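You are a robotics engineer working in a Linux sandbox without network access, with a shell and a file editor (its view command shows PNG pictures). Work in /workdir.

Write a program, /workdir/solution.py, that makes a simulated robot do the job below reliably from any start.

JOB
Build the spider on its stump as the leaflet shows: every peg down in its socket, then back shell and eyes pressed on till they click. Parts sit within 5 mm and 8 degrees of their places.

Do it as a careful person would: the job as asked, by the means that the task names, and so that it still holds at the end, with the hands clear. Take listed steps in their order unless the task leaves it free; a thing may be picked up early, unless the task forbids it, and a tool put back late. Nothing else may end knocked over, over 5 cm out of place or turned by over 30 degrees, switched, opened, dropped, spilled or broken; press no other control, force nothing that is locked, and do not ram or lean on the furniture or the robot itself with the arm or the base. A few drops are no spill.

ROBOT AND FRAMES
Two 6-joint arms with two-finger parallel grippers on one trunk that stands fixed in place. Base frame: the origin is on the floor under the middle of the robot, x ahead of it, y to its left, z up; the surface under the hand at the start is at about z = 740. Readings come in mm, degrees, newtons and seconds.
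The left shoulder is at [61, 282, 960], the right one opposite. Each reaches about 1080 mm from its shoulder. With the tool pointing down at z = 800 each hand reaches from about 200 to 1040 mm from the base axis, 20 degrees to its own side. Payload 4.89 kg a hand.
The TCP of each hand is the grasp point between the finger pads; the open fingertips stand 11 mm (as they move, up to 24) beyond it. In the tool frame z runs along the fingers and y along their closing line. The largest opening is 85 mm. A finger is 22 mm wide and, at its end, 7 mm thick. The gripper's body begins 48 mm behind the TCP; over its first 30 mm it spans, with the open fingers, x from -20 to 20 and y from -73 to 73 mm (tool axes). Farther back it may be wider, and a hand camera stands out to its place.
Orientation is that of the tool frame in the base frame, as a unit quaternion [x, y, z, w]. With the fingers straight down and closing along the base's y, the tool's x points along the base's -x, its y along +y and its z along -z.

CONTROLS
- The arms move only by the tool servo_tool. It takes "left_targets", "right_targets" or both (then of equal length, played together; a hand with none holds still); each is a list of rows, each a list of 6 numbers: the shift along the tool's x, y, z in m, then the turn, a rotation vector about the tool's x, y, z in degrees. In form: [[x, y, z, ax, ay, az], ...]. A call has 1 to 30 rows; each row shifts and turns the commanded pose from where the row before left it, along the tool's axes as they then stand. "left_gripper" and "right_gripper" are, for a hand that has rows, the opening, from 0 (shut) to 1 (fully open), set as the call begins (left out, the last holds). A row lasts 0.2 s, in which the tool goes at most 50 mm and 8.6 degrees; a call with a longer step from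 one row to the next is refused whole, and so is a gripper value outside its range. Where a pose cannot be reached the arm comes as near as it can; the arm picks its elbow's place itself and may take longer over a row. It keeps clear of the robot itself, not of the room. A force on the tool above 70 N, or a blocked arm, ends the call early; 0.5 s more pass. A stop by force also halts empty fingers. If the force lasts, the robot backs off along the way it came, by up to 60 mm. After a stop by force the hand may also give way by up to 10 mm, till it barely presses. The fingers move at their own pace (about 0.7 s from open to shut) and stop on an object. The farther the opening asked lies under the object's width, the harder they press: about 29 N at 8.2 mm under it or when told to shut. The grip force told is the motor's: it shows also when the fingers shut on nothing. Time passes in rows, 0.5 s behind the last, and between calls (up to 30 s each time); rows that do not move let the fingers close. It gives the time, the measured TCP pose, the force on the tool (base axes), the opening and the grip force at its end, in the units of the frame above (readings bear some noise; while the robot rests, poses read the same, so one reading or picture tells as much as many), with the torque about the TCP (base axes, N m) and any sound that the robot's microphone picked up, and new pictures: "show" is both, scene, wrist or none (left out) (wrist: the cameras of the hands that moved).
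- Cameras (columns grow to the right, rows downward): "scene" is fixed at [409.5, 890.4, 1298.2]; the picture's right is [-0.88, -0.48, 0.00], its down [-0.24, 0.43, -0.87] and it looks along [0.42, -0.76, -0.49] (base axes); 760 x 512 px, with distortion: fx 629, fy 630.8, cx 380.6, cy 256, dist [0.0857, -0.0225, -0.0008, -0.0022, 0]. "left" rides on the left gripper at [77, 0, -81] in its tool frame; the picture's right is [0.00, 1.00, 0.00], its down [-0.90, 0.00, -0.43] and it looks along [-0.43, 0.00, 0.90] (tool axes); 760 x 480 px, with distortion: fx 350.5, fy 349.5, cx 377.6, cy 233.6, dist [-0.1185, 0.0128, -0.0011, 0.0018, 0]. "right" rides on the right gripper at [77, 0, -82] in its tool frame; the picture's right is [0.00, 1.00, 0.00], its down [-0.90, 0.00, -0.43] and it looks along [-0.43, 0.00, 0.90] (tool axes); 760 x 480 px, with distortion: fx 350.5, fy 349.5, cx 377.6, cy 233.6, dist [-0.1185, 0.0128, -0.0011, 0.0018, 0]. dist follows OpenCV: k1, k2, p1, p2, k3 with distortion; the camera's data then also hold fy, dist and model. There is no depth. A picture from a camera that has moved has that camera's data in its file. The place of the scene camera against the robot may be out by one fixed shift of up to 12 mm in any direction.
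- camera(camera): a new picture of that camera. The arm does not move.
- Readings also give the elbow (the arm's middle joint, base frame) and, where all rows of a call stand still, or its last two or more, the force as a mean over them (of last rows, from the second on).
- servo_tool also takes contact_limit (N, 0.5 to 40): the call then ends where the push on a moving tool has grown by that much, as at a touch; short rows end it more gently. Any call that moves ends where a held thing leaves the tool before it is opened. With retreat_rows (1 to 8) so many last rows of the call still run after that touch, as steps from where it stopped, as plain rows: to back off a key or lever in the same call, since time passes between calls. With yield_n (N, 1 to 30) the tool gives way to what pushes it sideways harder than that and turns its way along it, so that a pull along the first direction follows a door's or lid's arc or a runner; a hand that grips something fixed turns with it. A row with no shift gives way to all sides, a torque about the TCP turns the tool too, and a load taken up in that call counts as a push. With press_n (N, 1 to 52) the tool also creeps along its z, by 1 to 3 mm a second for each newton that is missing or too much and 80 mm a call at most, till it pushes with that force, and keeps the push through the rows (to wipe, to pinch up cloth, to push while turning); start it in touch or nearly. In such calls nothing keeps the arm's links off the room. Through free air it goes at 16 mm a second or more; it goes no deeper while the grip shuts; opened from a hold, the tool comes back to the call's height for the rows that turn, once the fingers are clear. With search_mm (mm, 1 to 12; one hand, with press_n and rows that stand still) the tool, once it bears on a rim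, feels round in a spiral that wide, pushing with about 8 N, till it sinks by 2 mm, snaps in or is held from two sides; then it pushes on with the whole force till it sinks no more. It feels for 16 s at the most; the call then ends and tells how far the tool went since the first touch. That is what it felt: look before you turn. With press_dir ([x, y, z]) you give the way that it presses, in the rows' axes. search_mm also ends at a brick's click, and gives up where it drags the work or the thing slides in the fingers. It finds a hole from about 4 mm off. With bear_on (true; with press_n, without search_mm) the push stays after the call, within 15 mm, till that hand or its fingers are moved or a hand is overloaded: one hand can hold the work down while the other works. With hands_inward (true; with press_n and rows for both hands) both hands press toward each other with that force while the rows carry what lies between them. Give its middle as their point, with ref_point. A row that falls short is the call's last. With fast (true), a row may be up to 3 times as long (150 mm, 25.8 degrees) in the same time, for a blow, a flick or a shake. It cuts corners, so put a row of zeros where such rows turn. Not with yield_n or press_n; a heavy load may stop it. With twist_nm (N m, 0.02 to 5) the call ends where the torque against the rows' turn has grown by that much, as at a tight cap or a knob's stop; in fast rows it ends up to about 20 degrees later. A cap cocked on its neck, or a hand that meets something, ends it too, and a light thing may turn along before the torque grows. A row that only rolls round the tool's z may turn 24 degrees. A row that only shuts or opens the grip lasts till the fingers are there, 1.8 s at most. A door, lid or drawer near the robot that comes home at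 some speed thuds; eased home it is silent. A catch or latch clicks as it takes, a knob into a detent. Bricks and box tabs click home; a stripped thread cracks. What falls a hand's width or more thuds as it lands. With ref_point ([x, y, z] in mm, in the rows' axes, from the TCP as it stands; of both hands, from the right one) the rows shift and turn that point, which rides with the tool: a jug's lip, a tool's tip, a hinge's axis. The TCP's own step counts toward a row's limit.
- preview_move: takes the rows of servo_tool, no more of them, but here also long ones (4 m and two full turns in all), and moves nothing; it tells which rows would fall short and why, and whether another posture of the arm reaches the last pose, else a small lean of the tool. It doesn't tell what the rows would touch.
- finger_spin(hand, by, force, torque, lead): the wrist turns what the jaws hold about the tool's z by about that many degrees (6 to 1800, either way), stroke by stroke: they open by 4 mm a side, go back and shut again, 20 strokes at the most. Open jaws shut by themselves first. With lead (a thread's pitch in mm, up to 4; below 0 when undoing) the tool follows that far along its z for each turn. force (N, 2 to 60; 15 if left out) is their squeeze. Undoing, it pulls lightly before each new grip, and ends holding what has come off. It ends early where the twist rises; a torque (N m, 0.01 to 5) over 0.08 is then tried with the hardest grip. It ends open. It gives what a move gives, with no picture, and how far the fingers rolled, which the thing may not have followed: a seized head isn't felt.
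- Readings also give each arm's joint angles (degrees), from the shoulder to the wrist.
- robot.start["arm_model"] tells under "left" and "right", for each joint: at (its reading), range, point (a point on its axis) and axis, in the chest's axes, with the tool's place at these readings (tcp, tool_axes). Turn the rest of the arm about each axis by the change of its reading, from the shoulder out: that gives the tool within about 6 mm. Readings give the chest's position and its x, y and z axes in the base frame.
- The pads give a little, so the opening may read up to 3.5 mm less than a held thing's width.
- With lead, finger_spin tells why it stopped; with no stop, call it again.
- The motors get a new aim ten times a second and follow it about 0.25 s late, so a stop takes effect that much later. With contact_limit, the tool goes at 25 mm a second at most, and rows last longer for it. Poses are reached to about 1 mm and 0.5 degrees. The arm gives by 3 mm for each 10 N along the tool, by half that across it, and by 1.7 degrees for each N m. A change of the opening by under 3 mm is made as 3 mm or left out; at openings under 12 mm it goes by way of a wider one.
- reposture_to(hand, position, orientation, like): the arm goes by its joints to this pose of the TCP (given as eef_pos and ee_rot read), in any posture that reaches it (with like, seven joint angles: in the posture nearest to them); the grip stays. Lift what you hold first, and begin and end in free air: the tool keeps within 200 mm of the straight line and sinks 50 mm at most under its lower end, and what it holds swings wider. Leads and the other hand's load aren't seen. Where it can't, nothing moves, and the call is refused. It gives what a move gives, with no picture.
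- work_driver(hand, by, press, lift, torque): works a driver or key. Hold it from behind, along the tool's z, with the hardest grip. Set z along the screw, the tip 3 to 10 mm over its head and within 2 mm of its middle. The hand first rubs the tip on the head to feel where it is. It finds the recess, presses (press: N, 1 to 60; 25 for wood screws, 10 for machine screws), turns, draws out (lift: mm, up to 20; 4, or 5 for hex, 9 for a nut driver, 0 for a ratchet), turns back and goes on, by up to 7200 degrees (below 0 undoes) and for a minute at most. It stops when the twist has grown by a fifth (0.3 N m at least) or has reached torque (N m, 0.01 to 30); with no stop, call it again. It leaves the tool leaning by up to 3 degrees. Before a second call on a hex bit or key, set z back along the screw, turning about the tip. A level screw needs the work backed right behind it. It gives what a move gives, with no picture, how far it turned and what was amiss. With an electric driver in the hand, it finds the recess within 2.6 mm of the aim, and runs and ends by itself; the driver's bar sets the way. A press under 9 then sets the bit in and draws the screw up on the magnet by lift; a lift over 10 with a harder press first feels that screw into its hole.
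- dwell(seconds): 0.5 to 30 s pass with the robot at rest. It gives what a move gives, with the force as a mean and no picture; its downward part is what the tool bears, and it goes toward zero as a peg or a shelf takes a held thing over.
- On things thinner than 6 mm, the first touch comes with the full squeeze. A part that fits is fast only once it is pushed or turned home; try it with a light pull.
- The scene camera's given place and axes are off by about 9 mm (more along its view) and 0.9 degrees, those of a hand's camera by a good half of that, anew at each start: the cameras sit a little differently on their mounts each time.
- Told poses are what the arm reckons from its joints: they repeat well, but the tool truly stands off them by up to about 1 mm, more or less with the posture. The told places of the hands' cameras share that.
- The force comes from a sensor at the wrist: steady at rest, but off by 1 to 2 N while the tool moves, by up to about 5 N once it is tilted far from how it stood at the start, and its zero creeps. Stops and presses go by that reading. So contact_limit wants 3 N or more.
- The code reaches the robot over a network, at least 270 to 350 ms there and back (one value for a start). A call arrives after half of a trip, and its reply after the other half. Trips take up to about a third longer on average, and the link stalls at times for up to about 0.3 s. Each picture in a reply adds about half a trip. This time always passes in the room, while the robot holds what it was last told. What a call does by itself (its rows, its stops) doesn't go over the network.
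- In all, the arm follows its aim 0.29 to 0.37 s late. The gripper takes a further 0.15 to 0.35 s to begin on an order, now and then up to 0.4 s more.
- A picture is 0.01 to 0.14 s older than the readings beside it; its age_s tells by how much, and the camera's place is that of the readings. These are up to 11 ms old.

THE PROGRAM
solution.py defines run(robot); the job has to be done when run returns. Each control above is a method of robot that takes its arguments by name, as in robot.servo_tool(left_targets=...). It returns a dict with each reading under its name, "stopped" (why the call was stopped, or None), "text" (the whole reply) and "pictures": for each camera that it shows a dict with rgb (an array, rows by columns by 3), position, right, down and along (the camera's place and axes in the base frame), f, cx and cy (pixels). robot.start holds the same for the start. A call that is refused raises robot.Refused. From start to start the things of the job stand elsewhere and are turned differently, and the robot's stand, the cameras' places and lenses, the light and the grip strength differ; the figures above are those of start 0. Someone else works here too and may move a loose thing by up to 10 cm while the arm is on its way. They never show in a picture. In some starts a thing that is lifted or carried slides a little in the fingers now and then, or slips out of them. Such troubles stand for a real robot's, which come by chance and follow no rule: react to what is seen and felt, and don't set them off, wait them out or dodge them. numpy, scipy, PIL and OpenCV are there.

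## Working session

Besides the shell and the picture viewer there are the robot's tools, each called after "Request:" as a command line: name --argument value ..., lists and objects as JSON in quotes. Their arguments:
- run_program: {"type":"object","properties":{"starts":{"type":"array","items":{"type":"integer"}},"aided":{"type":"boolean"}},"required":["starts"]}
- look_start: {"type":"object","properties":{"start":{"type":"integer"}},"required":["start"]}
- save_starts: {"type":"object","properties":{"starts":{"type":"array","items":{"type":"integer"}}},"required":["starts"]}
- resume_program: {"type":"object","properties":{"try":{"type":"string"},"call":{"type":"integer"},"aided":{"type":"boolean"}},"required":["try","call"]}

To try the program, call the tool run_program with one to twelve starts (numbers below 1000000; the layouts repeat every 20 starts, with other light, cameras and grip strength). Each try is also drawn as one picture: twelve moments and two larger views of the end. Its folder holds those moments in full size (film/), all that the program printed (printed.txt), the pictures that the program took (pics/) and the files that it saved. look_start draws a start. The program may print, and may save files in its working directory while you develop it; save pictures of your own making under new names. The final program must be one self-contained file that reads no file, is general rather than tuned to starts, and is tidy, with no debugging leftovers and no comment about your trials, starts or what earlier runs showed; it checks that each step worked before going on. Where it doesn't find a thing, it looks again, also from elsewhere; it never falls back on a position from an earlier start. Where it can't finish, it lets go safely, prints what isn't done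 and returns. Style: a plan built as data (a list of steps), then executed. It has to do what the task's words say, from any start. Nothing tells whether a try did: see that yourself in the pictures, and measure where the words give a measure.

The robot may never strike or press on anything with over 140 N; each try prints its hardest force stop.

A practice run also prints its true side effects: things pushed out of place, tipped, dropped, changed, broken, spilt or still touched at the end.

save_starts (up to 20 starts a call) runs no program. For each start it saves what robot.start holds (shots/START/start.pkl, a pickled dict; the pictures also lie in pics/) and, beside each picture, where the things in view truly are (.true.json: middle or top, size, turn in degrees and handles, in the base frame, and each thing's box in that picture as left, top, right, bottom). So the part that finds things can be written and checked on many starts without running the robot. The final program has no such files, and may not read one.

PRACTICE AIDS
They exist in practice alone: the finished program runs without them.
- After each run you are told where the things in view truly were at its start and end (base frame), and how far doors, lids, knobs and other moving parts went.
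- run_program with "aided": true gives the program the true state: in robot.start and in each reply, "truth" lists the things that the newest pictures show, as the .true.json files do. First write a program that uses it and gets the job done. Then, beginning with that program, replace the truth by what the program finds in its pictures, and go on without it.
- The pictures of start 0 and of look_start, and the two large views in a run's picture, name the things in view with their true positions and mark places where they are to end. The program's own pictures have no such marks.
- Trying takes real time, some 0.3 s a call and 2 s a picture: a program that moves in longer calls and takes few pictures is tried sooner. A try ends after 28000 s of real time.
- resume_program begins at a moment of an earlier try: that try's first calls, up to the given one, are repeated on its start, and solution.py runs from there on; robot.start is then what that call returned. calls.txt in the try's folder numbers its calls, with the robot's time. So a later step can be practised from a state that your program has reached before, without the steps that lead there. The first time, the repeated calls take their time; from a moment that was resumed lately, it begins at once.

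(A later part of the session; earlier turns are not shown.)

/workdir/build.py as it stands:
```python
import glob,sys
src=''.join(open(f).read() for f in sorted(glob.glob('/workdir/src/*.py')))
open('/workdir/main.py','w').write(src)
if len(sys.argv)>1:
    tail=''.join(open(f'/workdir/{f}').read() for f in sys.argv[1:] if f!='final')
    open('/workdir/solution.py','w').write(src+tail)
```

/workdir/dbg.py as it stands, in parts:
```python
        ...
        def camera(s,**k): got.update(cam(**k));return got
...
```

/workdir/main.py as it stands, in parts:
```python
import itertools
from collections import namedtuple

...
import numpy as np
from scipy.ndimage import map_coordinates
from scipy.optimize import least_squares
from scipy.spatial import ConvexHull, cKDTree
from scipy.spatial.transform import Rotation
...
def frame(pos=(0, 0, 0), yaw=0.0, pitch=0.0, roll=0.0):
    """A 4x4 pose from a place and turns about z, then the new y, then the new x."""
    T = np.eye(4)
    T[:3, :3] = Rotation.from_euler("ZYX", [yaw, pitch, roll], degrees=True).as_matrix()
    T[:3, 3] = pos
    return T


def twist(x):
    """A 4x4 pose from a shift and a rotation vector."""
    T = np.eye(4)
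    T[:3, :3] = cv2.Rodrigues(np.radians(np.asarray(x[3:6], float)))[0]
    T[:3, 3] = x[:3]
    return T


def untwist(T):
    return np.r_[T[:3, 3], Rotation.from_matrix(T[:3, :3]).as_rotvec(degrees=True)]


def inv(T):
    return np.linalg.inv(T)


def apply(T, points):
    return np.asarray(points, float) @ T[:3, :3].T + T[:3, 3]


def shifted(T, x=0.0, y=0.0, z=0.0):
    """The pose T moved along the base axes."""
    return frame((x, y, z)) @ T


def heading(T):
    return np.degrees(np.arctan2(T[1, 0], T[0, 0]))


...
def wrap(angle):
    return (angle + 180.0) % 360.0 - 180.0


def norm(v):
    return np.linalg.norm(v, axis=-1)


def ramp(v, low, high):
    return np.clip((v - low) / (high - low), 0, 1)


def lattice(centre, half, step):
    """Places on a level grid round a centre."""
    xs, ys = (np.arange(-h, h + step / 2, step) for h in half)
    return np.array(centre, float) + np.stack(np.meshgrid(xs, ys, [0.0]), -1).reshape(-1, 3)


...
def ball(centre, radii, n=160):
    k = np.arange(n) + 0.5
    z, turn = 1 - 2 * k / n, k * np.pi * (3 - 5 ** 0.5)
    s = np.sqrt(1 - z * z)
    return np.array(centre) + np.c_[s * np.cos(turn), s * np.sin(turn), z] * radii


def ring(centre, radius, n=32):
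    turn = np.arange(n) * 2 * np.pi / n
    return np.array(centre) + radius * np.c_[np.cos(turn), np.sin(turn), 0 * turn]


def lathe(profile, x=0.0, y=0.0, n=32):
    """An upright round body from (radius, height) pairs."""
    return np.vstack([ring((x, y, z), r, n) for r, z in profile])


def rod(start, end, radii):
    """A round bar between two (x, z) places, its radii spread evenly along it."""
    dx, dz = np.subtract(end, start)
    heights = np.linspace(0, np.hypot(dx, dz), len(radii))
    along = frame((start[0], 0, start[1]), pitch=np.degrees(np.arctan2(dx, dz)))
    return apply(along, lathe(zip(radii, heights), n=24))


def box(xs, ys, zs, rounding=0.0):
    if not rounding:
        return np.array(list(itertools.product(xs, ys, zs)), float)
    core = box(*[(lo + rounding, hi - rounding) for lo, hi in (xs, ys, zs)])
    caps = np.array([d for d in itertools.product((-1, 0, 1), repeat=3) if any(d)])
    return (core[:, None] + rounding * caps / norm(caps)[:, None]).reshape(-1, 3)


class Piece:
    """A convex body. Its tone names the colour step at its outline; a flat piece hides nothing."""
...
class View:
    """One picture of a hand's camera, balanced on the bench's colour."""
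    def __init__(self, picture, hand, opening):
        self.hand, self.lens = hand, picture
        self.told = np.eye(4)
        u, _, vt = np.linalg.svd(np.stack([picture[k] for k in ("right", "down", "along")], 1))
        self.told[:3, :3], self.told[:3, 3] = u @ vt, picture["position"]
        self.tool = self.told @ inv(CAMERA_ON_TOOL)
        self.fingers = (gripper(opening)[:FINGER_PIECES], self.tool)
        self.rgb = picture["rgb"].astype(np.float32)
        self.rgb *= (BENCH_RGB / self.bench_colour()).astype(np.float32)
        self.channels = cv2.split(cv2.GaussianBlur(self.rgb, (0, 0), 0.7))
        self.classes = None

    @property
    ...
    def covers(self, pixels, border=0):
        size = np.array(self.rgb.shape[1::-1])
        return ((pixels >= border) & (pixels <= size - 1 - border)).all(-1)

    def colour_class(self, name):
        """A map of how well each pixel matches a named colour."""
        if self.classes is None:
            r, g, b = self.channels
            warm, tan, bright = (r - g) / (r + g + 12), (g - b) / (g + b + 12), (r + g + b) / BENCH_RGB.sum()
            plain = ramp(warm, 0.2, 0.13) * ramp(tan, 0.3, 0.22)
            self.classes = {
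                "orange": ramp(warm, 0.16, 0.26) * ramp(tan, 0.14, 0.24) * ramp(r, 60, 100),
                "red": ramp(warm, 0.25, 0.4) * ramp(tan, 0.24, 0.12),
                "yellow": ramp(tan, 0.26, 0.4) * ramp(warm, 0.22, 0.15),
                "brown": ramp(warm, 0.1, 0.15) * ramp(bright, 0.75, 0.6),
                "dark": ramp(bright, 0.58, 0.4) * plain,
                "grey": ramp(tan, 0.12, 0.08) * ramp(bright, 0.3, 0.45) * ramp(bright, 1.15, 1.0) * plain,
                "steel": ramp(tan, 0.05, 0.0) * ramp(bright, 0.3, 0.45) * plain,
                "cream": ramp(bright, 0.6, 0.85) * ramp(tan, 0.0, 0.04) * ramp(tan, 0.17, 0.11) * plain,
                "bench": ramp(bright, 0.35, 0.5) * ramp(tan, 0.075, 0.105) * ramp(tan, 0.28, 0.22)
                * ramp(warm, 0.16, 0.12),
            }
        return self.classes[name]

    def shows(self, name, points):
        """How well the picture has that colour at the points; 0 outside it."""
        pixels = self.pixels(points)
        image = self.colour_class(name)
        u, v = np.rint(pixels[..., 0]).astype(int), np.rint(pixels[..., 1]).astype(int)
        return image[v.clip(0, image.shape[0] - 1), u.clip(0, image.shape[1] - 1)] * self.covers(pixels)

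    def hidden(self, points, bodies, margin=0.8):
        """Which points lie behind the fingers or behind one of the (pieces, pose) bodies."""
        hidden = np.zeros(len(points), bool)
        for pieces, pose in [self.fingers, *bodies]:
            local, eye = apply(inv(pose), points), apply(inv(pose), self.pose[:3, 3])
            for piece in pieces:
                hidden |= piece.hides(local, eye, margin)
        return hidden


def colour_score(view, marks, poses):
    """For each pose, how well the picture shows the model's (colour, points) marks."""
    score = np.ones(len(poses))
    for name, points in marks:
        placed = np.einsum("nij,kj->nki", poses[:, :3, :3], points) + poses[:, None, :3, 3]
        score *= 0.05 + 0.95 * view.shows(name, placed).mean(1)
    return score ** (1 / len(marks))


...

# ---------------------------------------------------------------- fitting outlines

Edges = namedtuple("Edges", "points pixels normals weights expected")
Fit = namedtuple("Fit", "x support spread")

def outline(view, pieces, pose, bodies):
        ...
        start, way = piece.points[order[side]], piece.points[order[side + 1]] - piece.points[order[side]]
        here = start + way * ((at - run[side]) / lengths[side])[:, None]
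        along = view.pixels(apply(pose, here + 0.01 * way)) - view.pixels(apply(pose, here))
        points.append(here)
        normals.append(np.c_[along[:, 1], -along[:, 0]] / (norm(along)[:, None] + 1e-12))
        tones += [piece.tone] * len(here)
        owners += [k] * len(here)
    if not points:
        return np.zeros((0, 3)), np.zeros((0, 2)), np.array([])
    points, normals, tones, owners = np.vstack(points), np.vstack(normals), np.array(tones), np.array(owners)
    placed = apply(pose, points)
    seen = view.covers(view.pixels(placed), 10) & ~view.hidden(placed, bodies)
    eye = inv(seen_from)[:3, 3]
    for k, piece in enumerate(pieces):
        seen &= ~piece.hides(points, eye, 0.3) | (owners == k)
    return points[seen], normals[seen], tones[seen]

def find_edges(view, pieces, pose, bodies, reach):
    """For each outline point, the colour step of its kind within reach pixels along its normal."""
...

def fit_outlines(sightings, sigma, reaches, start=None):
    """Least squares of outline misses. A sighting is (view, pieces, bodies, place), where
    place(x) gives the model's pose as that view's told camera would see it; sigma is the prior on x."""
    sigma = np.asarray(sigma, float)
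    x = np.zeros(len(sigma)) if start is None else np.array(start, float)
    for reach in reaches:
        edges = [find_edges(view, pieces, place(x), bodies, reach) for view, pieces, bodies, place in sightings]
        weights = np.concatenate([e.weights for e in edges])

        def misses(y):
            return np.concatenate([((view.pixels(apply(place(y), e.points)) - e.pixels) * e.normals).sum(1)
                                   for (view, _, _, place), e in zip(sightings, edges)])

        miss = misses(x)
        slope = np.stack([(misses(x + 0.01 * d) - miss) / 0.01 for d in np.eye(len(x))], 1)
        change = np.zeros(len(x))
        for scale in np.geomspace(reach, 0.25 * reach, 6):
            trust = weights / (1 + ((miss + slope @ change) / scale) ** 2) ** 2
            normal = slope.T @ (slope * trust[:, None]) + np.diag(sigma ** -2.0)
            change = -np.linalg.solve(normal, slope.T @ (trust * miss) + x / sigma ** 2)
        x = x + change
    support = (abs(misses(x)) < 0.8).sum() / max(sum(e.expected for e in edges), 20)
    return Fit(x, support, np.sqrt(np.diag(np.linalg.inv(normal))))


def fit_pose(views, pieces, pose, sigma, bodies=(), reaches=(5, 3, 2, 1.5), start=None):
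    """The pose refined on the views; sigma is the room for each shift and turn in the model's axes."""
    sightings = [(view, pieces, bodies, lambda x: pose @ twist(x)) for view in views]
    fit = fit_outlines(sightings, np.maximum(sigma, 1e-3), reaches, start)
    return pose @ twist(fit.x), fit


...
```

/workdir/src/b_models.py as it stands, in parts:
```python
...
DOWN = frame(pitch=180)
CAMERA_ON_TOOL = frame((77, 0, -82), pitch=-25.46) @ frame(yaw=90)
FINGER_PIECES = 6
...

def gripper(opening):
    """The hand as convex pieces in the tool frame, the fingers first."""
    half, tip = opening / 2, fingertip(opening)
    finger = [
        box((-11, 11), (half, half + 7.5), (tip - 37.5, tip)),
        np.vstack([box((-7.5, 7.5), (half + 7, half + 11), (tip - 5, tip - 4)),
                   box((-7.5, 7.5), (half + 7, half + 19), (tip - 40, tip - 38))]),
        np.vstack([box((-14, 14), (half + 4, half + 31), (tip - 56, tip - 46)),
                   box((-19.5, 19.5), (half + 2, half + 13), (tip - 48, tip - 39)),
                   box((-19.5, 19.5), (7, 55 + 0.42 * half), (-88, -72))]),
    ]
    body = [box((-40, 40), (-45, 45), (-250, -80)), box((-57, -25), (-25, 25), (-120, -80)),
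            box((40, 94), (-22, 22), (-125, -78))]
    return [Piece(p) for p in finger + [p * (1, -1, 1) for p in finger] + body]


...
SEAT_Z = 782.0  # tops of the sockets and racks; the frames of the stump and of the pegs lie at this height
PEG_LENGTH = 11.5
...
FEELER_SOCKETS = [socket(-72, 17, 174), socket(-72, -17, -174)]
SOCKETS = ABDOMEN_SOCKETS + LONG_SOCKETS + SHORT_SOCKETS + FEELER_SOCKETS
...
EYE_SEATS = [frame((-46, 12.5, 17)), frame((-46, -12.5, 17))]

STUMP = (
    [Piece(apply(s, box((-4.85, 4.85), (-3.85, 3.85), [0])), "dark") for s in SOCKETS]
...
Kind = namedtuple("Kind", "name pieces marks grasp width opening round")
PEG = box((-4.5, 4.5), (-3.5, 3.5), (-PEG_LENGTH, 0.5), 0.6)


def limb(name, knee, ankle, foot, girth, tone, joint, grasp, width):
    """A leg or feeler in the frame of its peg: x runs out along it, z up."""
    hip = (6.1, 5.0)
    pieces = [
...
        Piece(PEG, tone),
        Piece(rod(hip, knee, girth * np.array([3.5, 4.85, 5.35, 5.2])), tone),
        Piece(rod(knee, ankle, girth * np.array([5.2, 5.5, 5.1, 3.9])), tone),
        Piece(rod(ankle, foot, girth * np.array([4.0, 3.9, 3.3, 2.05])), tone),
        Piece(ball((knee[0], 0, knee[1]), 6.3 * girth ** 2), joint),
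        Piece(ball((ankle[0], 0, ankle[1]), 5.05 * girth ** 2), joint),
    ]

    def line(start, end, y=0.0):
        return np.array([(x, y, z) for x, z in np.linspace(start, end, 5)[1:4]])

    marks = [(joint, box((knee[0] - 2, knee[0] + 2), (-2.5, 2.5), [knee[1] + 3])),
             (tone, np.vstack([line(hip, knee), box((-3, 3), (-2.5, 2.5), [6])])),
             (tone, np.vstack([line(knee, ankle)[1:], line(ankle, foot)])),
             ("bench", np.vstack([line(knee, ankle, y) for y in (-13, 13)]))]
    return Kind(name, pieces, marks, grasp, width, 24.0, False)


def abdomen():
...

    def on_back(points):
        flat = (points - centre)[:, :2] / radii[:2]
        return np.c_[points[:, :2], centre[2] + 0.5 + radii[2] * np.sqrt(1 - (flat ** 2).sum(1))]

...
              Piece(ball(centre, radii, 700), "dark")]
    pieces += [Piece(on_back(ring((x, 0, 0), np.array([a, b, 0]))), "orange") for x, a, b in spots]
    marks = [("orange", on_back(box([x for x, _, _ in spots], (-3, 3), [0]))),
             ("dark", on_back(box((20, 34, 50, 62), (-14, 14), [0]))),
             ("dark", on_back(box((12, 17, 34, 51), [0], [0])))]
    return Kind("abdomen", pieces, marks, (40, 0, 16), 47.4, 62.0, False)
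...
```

```bash
cd /workdir && cp -r src tmp/src_v0 && python3 - <<'E'
s=open('src/a_geometry.py').read()
s=s.replace("from scipy.optimize import least_squares\nfrom scipy.spatial import ConvexHull, cKDTree","from scipy.optimize import least_squares, linear_sum_assignment\nfrom scipy.spatial import ConvexHull, cKDTree")
s=s.replace("from scipy.ndimage import map_coordinates","from scipy.ndimage import binary_opening, map_coordinates")
s=s.replace('''def heading(T):''','''def backed(T, distance):
    """The tool pose T drawn back along its fingers."""
    return T @ frame((0, 0, -distance))


def heading(T):''')
s=s.replace('''    xs, ys = (np.arange(-h, h + step / 2, step) for h in half)
    return np.array(centre, float) + np.stack(np.meshgrid(xs, ys, [0.0]), -1).reshape(-1, 3)
''','''    xs, ys = (np.arange(-h, h + step / 2, step) for h in half)
    return np.array(centre, float) + np.stack(np.meshgrid(xs, ys, [0.0]), -1).reshape(-1, 3)
''')
s+='''

def skin(pieces, step):
    """Points spread over the pieces' surfaces."""
    points = []
    for piece in pieces:
        spans = zip(piece.points.min(0), piece.points.max(0))
        axes = [np.linspace(low, high, int((high - low) / step) + 2) for low, high in spans]
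        grid = np.stack(np.meshgrid(*axes), -1).reshape(-1, 3)
        gap = piece.gap(grid)
        points += [piece.points, grid[(gap < 0.01) & (gap > -step)]]
    points = np.vstack(points)
    return points[np.unique(np.rint(points / (0.8 * step)), axis=0, return_index=True)[1]]


def gaps(pieces, pose, points):
    """Each point's distance from the nearest of the pieces."""
    local = apply(inv(pose), points)
    return np.min([piece.gap(local) for piece in pieces], axis=0)
'''
open('src/a_geometry.py','w').write(s)

s=open('src/b_models.py').read()
s=s.replace('''def gripper(opening):
    """The hand as convex pieces in the tool frame, the fingers first."""''','''@functools.lru_cache(maxsize=None)
def gripper(opening):
    """The hand as convex pieces in the tool frame, the fingers first."""''')
s=s[:s.index('STUMP = (')]
s+='''PEG = box((-4.5, 4.5), (-3.5, 3.5), (-PEG_LENGTH, 0.5), 0.6)


class Model:
    """A thing's shape as convex pieces, and its colours as (colour, points) marks."""

    def __init__(self, pieces, marks=(), step=2.0):
        self.pieces, self.marks, self.cloud = pieces, marks, skin(pieces, step)


class Kind(Model):
    """A kind of part. It is taken at its hold point, the fingertips going reach beyond that."""

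    def __init__(self, name, pieces, marks, hold, reach, width, stand=None):
        super().__init__(pieces, marks)
        self.name, self.hold, self.reach, self.width = name, np.array(hold, float), reach, width
        self.stand, self.round = stand, stand is None


STUMP = Model(
    [Piece(apply(s, box((-4.8, 4.8), (-3.8, 3.8), [0])), "dark") for s in SOCKETS]
    + [Piece(apply(s, box((-7, 7), (-6, 6), (-16, -1.2)))) for s in SOCKETS]
    + [Piece(lathe([(4, 8), (4, 13.3)]), "light"), Piece(lathe([(10.95, -1), (10.95, 7.65)]), "dark")]
    + [Piece(lathe([(3, 17), (3, 22.3)], *s[:2, 3]), "light") for s in EYE_SEATS]
    + [Piece(lathe([(7, 0), (7, 17)], *s[:2, 3])) for s in EYE_SEATS]
    + [Piece(ball((-44, 0, -1), (16, 22, 14))), Piece(lathe([(23, -16), (23, -1.2)])),
       Piece(lathe([(56, -42), (47, -16)])), Piece(box((-11, 11), (-72, 72), (-42, -35)))],
    [("dark", np.array([(-44, 0, 12), (-36, 0, 10), (-52, 0, 10), (0, 8, 8), (0, -8, 8), (-8, 0, 8)])),
     ("dark", np.array([s[:3, 3] for s in SOCKETS])),
     ("grey", ring((0, 0, -1), 19, 12)),
     ("grey", np.vstack([apply(s, [(0, 5, 0), (0, -5, 0), (6, 0, 0)]) for s in FEELER_SOCKETS])),
     ("brown", np.array([(x, y, -36) for x in (-5, 5) for y in (-52, 52)], float)),
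     ("bench", ring((0, 0, -42), 100, 12))], 3.0)
RACK = Model([Piece(box((-11, 12), (-23, 23), (-42, -1))), Piece(box((-11, 12), (-40, 40), (-42, -35)))], step=4.0)
CRADLE = Model([Piece(box((-11, 13), (-11, 11), (-42, -1))), Piece(box((13, 55), (-11, 11), (-42, -9))),
                Piece(box((-33, 77), (-11, 11), (-42, -35)))], step=4.0)


def limb(name, knee, ankle, foot, girth, tone, joint, hold, width):
    """A leg or feeler in the frame of its peg: x runs out along it, z up."""
    hip = (6.1, 5.0)
    pieces = [
        Piece(box((-6, 7), (-5, 5), (0, 7), 0.6), tone),
        Piece(PEG, tone),
        Piece(rod(hip, knee, girth * np.array([3.5, 4.85, 5.35, 5.2])), tone),
        Piece(rod(knee, ankle, girth * np.array([5.2, 5.5, 5.1, 3.9])), tone),
        Piece(rod(ankle, foot, girth * np.array([4.0, 3.9, 3.3, 2.05])), tone),
        Piece(ball((knee[0], 0, knee[1]), 6.3 * girth ** 2), joint),
        Piece(ball((ankle[0], 0, ankle[1]), 5.05 * girth ** 2), joint),
    ]

    def line(start, end, y=0.0):
        return np.array([(x, y, z) for x, z in np.linspace(start, end, 5)[1:4]])

    marks = [(joint, box((knee[0] - 2, knee[0] + 2), (-2.5, 2.5), [knee[1] + 3])),
             (tone, np.vstack([line(hip, knee), box((-3, 3), (-2.5, 2.5), [6])])),
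             (tone, np.vstack([line(knee, ankle)[1:], line(ankle, foot)])),
             ("not " + tone, np.vstack([line(knee, ankle, y) for y in (-13, 13)]))]
    return Kind(name, pieces, marks, hold, 22.0, width, RACK)


def abdomen():
    centre, radii = np.array([40.0, 0, 14.1]), np.array([34.65, 23.8, 21.65])

    def on_back(points):
        flat = (points - centre)[:, :2] / radii[:2]
        return np.c_[points[:, :2], centre[2] + 0.5 + radii[2] * np.sqrt(1 - (flat ** 2).sum(1))]

    spots = [(25.2, 4.3, 7.3), (41.6, 4.8, 8.4), (57.4, 3.8, 6.0)]
    pieces = [Piece(box((-7, 11.5), (-5, 5), (0, 7), 0.6), "dark"), Piece(PEG, "dark"),
              Piece(ball(centre, radii, 700), "dark")]
    pieces += [Piece(on_back(ring((x, 0, 0), np.array([a, b, 0]))), "orange") for x, a, b in spots]
    marks = [("orange", on_back(box([x for x, _, _ in spots], (-3, 3), [0]))),
             ("dark", on_back(box((20, 34, 50, 62), (-14, 14), [0]))),
             ("dark", on_back(box((12, 17, 33.5, 50), [0], [0])))]
    return Kind("abdomen", pieces, marks, centre, 16.0, 47.4, CRADLE)


LONG_LEG = limb("long leg", (45.6, 38.3), (86.5, 7.7), (108.5, -38.6), 1.0, "dark", "orange", (39, 0, 34), 10.8)
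SHORT_LEG = limb("short leg", (38.1, 30.2), (72.2, 5.9), (90.2, -38.3), 1.0, "orange", "dark", (33, 0, 28), 10.8)
FEELER = limb("feeler", (21.4, 22.2), (40.1, 4.3), (49.9, -38.9), 0.95, "cream", "dark", (21, 0, 26), 10.0)
ABDOMEN = abdomen()
SHELL = Kind(
    "back shell",
    [Piece(lathe([(26, 0), (26, 7.6), (13, 13)], n=64), "red"),
     Piece(lathe([(12.9, 13), (12.9, 23.5), (9.2, 27.5), (5, 29.2), (1, 29.8)], n=48), "red")],
    [("red", ring((0, 0, 22), 5, 4)), ("red", ring((0, 0, 8), 21, 10)), ("not red", ring((0, 0, 6), 38, 10))],
    (0, 0, 19.5), 5.3, 25.6)
EYE = Kind(
    "eye",
    [Piece(lathe([(7.45, 0), (7.45, 10), (5.9, 13.6), (3, 15.5)], n=48), "yellow"),
     Piece(ring((0, 0, 15.95), 2.75), "dark")],
    [("yellow", ring((0, 0, 5), 4, 6)), ("yellow", ring((0, 0, 10), 5.5, 8)),
     ("not yellow", ring((0, 0, 8), 17, 10))],
    (0, 0, 8), 5.3, 14.9)
'''
open('src/b_models.py','w').write(s)
s=open('src/a_geometry.py').read().replace("import itertools\n","import functools\nimport itertools\n");open('src/a_geometry.py','w').write(s)

s=open('src/c_vision.py').read()
s=s.replace("self.fingers = (gripper(opening)[:FINGER_PIECES], self.tool)","self.fingers = (gripper(round(opening, 1))[:FINGER_PIECES], self.tool)")
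old=s[s.index("    def shows(self, name, points):"):s.index("    def hidden(self")]
new='''    def sample(self, image, points):
        """The image's values where the points show, and which of them the fingers leave in view."""
        if self.open is None:
            self.open = ~self.silhouettes([self.fingers])
        pixels = self.pixels(points)
        u = np.rint(pixels[..., 0]).astype(int).clip(0, image.shape[1] - 1)
        v = np.rint(pixels[..., 1]).astype(int).clip(0, image.shape[0] - 1)
        return image[v, u], self.covers(pixels) & self.open[v, u]

    def silhouettes(self, bodies, grow=1):
        """A mask of the pixels that the (pieces, pose) bodies cover."""
        mask = np.zeros(self.rgb.shape[:2], np.uint8)
        for pieces, pose in bodies:
            for piece in pieces:
                points = apply(pose, piece.points)
                if apply(inv(self.pose), points)[:, 2].min() > 2:
                    cv2.fillConvexPoly(mask, cv2.convexHull(np.rint(self.pixels(points)).astype(np.int32)), 1)
        return cv2.dilate(mask, np.ones((grow, grow), np.uint8)) > 0

'''
s=s.replace(old,new)
s=s.replace("        self.classes = None\n","        self.classes = self.open = None\n")
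s=s.replace("        return self.classes[name]\n","        return 1 - self.classes[name[4:]] if name.startswith(\"not \") else self.classes[name]\n")
s=s.replace('''                "steel": ramp(tan, 0.05, 0.0) * ramp(bright, 0.3, 0.45) * plain,\n''','')
old=s[s.index("def colour_score("):s.index("# ---------------------------------------------------------------- fitting outlines")]
new='''def colour_score(views, marks, poses):
    """For each pose, how well the pictures show the model's (colour, points) marks."""
    score = np.ones(len(poses))
    for name, points in marks:
        placed = np.einsum("nij,kj->nki", poses[:, :3, :3], points) + poses[:, None, :3, 3]
        total = count = 0
        for view in views:
            values, seen = view.sample(view.colour_class(name), placed)
            total, count = total + (values * seen).sum(1), count + seen.sum(1)
        score *= 0.05 + 0.95 * total / np.maximum(count, 0.5 * len(points))
    return score ** (1 / len(marks))


def search(views, marks, places, turns, count=1, apart=20.0):
    """The best (score, pose) matches of the marks over all places and turns, kept apart."""
    best, poses = np.zeros(len(places)), np.tile(np.eye(4), (len(places), 1, 1))
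    for turn in turns:
        trial = np.tile(turn, (len(places), 1, 1))
        trial[:, :3, 3] += places
        rows = np.flatnonzero(colour_score(views, [(marks[0][0], marks[0][1][:1])], trial) > 0.2)
        score = colour_score(views, marks, trial[rows])
        better = score > best[rows]
        best[rows[better]], poses[rows[better]] = score[better], trial[rows[better]]
    found = []
    while len(found) < count and best.max() > 0.2:
        k = best.argmax()
        top = (best >= 0.97 * best[k]) & (norm(places - places[k]) < apart / 2)
        found.append((best[k], shifted(poses[k], *(places[top].mean(0) - places[k]))))
        best = np.where(norm(places - places[k]) < apart, 0, best)
    return found


'''
s=s.replace(old,new)
old=s[s.index("def fit_outlines("):]
new='''def fit_pose(views, model, pose, sigma, bodies=(), reaches=(5, 3, 2, 1.5), start=(0,) * 6, pivot=(0, 0, 0)):
    """The model's pose refined on its outlines, and the share of them that the pictures bear out.

    sigma is the room for each shift and turn, in the model's axes at the pivot."""
    sigma, x = np.maximum(sigma, 1e-3), np.array(start, float)
    before, after = pose @ frame(pivot), inv(frame(pivot))

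    def misses(y):
        placed = before @ twist(y) @ after
        return np.concatenate([((view.pixels(apply(placed, e.points)) - e.pixels) * e.normals).sum(1)
                               for view, e in zip(views, edges)])

    for reach in reaches:
        edges = [find_edges(view, model.pieces, before @ twist(x) @ after, bodies, reach) for view in views]
        weights, miss = np.concatenate([e.weights for e in edges]), misses(x)
        slope = np.stack([(misses(x + 0.01 * d) - miss) / 0.01 for d in np.eye(6)], 1)
        change = np.zeros(6)
        for scale in np.geomspace(reach, 0.25 * reach, 6):
            trust = weights / (1 + ((miss + slope @ change) / scale) ** 2) ** 2
            normal = slope.T @ (slope * trust[:, None]) + np.diag(sigma ** -2.0)
            change = -np.linalg.solve(normal, slope.T @ (trust * miss) + x / sigma ** 2)
        x = x + change
    support = (abs(misses(x)) < 0.8).sum() / max(sum(e.expected for e in edges), 20)
    return Fit(before @ twist(x) @ after, support)


def best_fit(fits):
    return max(fits, key=lambda fit: fit.support, default=Fit(None, 0.0))
'''
s=s.replace(old,new).replace('Fit = namedtuple("Fit", "x support spread")','Fit = namedtuple("Fit", "pose support")')
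s=s.replace("return np.zeros((0, 3)), np.zeros((0, 2)), np.array([])","return np.zeros((0, 3)), np.zeros((0, 2)), np.array([], str)")
open('src/c_vision.py','w').write(s)
E
cat > src/d_hand.py <<'E'


# ---------------------------------------------------------------- moving an arm

STILL = [0.0] * 6
TRAVEL_Z = 925.0  # TCP height at which a held leg's foot clears the spider's knees


class Failure(Exception):
    """A step that did not work."""


def tool_pose(pos, yaw=0.0, lean=0.0):
    """The fingers down, leaning by lean toward the heading yaw; the camera trails behind."""
    return frame(pos, yaw, -lean) @ DOWN


def raised(T):
    """The tool pose T drawn back to the height of travel."""
    return backed(T, max(TRAVEL_Z - T[2, 3], 0) / max(-T[2, 2], 0.5))


def aimed(point, distance, yaw=0.0, lean=0.0):
    """The tool pose whose camera has the point at that distance, just clear of the fingers."""
    tool = tool_pose((0, 0, 0), yaw, lean)
    return shifted(tool, *(point - apply(tool @ CAMERA_ON_TOOL, np.array([0, -0.2, 0.98]) * distance)))


class Hand:
    """An arm with its gripper and camera. pose is the pose that it was last sent to."""

    def __init__(self, robot, name):
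        self.robot, self.name, self.side = robot, name, 1 if name == "left" else -1
        self.base = np.add(robot.start["chest position"], robot.start["arm_model"][name]["point"][0])
        self.home = tool_pose((560, 430 * self.side, 980))
        self.mount = np.eye(4)  # the camera's true place against its told one
        self.stump = None  # the stump's pose as this arm reckons it
        self.part = self.grasp = None  # what it holds, and the tool's pose in that part's frame
        self.clicks = 0
        self.reading = robot.start
        self.pose = self.picture().tool

    @property
    def opening(self):
        return self.reading[self.name + "_width"]

    @property
    def force(self):
        return np.array(self.reading[self.name + "_contact_force"])

    def measured(self):
        T = np.eye(4)
        T[:3, :3] = Rotation.from_quat(self.reading[self.name + "_ee_rot"]).as_matrix()
        T[:3, 3] = self.reading[self.name + "_eef_pos"] + self.bias
        return T

    def picture(self):
        view = View(self.reading["pictures"][self.name], self, self.opening)
        self.bias = view.tool[:3, 3] - self.reading[self.name + "_eef_pos"]
        return view

    def look(self):
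        self.servo([STILL], show="wrist")
        return self.picture()

    def posture(self, T):
        """The stretch from shoulder to wrist (817 mm at most), the arm's swing and the wrist's roll."""
        wrist = T[:3, 3] - 242 * T[:3, 2] - self.base
        swing = np.arctan2(wrist[1], wrist[0]) + self.side * np.arcsin(134 / max(norm(wrist[:2]), 135))
        inward = self.side * np.array([np.sin(swing), -np.cos(swing), 0])
        ahead = self.side * np.cross(inward, T[:3, 2])
        ahead /= norm(ahead) + 1e-9
        roll = np.arctan2(np.cross(ahead, T[:3, 0]) @ T[:3, 2], -ahead @ T[:3, 0])
        return norm(wrist - 134 * inward - 100 * ahead), np.degrees(swing), np.degrees(roll)

    def reaches(self, *poses, spare=0.0):
        return all(300 < stretch < 811 - spare and abs(roll) < 172 - spare / 2
                   for stretch, _, roll in map(self.posture, poses))

    def angles(self, T):
        """The tool's yaw, pitch and roll, the yaw counted the way round that the wrist allows."""
        angles = Rotation.from_matrix((T @ DOWN)[:3, :3]).as_euler("ZYX", degrees=True)
        _, swing, roll = self.posture(T)
        angles[0] = swing + roll + wrap(angles[0] - swing - roll)
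        return angles

    def path(self, poses, step):
        """Poses a row apart along the straight lines through the given ones."""
        path = []
        for pair in zip(poses, poses[1:]):
            start, end = (np.r_[T[:3, 3], self.angles(T)] for T in pair)
            count = int(max(norm(end[:3] - start[:3]) / step, abs(end[3:] - start[3:]).sum() / 8)) + 1
            path += [frame(x[:3], *x[3:]) @ DOWN for x in np.linspace(start, end, count + 1)[1:]]
        return path

    def rows(self, targets, step):
        path = self.path([self.pose, *targets], step)
        return [untwist(inv(at) @ to) * (1e-3, 1e-3, 1e-3, 1, 1, 1) for at, to in zip([self.pose] + path, path)]

    def servo(self, rows, opening=None, **options):
        """Play the rows; tells why the call was stopped, if it was."""
        if opening is not None:
            options[self.name + "_gripper"] = float(np.clip(opening / 85, 0, 1))
        options[self.name + "_targets"] = [[float(v) for v in row] for row in rows]
        self.reading = self.robot.servo_tool(**options)
        self.clicks += any(line.startswith("heard") and ("snap" in line or "click" in line)
                           for line in self.reading["text"].splitlines())
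        for row in rows:
            self.pose = self.pose @ twist(np.multiply(row, (1e3, 1e3, 1e3, 1, 1, 1)))
        off = untwist(inv(self.pose) @ self.measured())
        if self.reading["stopped"] or "press_n" in options or norm(off[:3]) > 4 or norm(off[3:]) > 2:
            self.pose = self.measured()
        return self.reading["stopped"]

    def move(self, *targets, step=40.0, opening=None, free=True):
        """Go through the poses in straight lines. In free air the scatter of the landing is learnt."""
        rows = self.rows(targets, step) + [STILL] * 2
        for first in range(0, len(rows), 30):
            if self.servo(rows[first:first + 30], opening):
                raise Failure(f"the {self.name} arm was stopped: {self.reading['stopped']}")
        if norm(self.pose[:3, 3] - targets[-1][:3, 3]) > 8:
            raise Failure(f"the {self.name} arm fell short of its goal")
        if free:
            self.pose = self.pose @ twist(0.4 * untwist(inv(self.pose) @ self.measured()))

    def feel(self, target, force, step):
        """Go toward the pose and stop at a touch; tells whether there was one."""
        rows = self.rows([target], step)
        return any(self.servo(rows[first:first + 30], contact_limit=force) for first in range(0, len(rows), 30))

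    def travel(self, target, opening=None):
        """Go to the pose over the top of everything on the bench."""
        way = [raised(self.pose), raised(target)]
        if not self.reaches(*self.path(way, 40)):
            way[1:1] = [shifted(T, -100, 60 * self.side) for T in way]
        self.move(*way, target, opening=opening)

    def grip(self, opening):
        self.servo([STILL], opening)
        return self.opening

    def park(self):
        if norm(self.pose[:3, 3] - self.home[:3, 3]) > 10:
            self.travel(self.home)
E
cat > src/e_calib.py <<'E'


# ---------------------------------------------------------------- the cameras' mounts

CALIBRATION_VIEWS = [  # distance, yaw, lean
    (170, 0, 15), (150, 0, 35), (150, 90, 0), (150, -90, 0), (160, 90, 30), (160, -90, 30), (150, 140, 0),
    (170, 45, 30), (170, -45, 30), (150, -140, 0), (200, 0, 25), (160, 60, 15), (160, -60, 15),
]


def locate_stump(view, guess, span):
    """The stump as this one picture has it, given a guess that is good to the span."""
    turns = [frame(yaw=heading(guess) + a) for a in np.linspace(-0.5, 0.5, 7) * span]
    matches = search([view], STUMP.marks, lattice(guess[:3, 3], (span, span), 1.5), turns, 3, 4.0)
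    return best_fit(fit_pose([view], STUMP, pose, (3, 3, 6, 0.5, 0.5, 3), reaches=(5, 4, 3, 2, 1.5))
                    for _, pose in matches)


def solve_mount(hand, views, poses):
    """Set the camera's true mount and the stump's pose from the poses that single views gave."""
    seen = [inv(view.pose) @ pose for view, pose in zip(views, poses)]
    stump = frame((*np.mean([p[:2, 3] for p in poses], 0), SEAT_Z), heading(poses[0]))

    def unpack(x):
        return twist(x[:6]), stump @ frame(x[6:9], x[9])

    def misses(x):
        mount, pose = unpack(x)
        out = [untwist(inv(pose) @ view.told @ mount @ s) / (0.25, 0.25, 0.3, 0.3, 0.3, 0.15)
               for view, s in zip(views, seen)]
        return np.concatenate(out + [x / (8, 8, 8, 1, 1, 1, 50, 50, 1.0, 5)])

    hand.mount, hand.stump = unpack(least_squares(misses, np.zeros(10), loss="soft_l1").x)


def calibrate(hand, guess):
    """Look at the stump from several sides to learn where the camera sits; gives the views, or none."""
    stations = [(yaw, aimed(apply(guess, (-10, 0, 0)), distance, yaw, lean))
                for distance, yaw, lean in CALIBRATION_VIEWS]
    stations = [station for station in stations if hand.reaches(station[1], raised(station[1]), spare=6)]
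    views, poses = [], []
    for tried, (_, tool) in enumerate(stations[:1] + sorted(stations[1:7], key=lambda s: s[0]) + stations[7:]):
        if len(views) >= 7 or tried >= len(views) + 3:
            break
        hand.travel(tool, 85)
        view = hand.look()
        fit = locate_stump(view, poses[0] if poses else guess, 20 if poses else 30)
        if fit.support > 0.6:
            views.append(view)
            poses.append(fit.pose)
    if len(views) < 4:
        return []
    for _ in range(2):
        solve_mount(hand, views, poses)
        poses = [fit_pose([view], STUMP, hand.stump, (3, 3, 6, 0.5, 0.5, 3)).pose for view in views]
    solve_mount(hand, views, poses)
    return views
E
python3 build.py && python3 -c "
import time;t=time.time()
from main import *
print(time.time()-t,[len(k.cloud) for k in (STUMP,RACK,CRADLE,LONG_LEG,ABDOMEN,SHELL,EYE)])"; ls shots/0 shots/0/pics
```

```text
0.7992165088653564 [8579, 1152, 1533, 1783, 3170, 2697, 372]
shots/0:
pics
start.pkl

shots/0/pics:
000_left.json
000_left.png
000_left.true.json
000_right.json
000_right.png
000_right.true.json
000_scene.json
000_scene.png
000_scene.true.json
```

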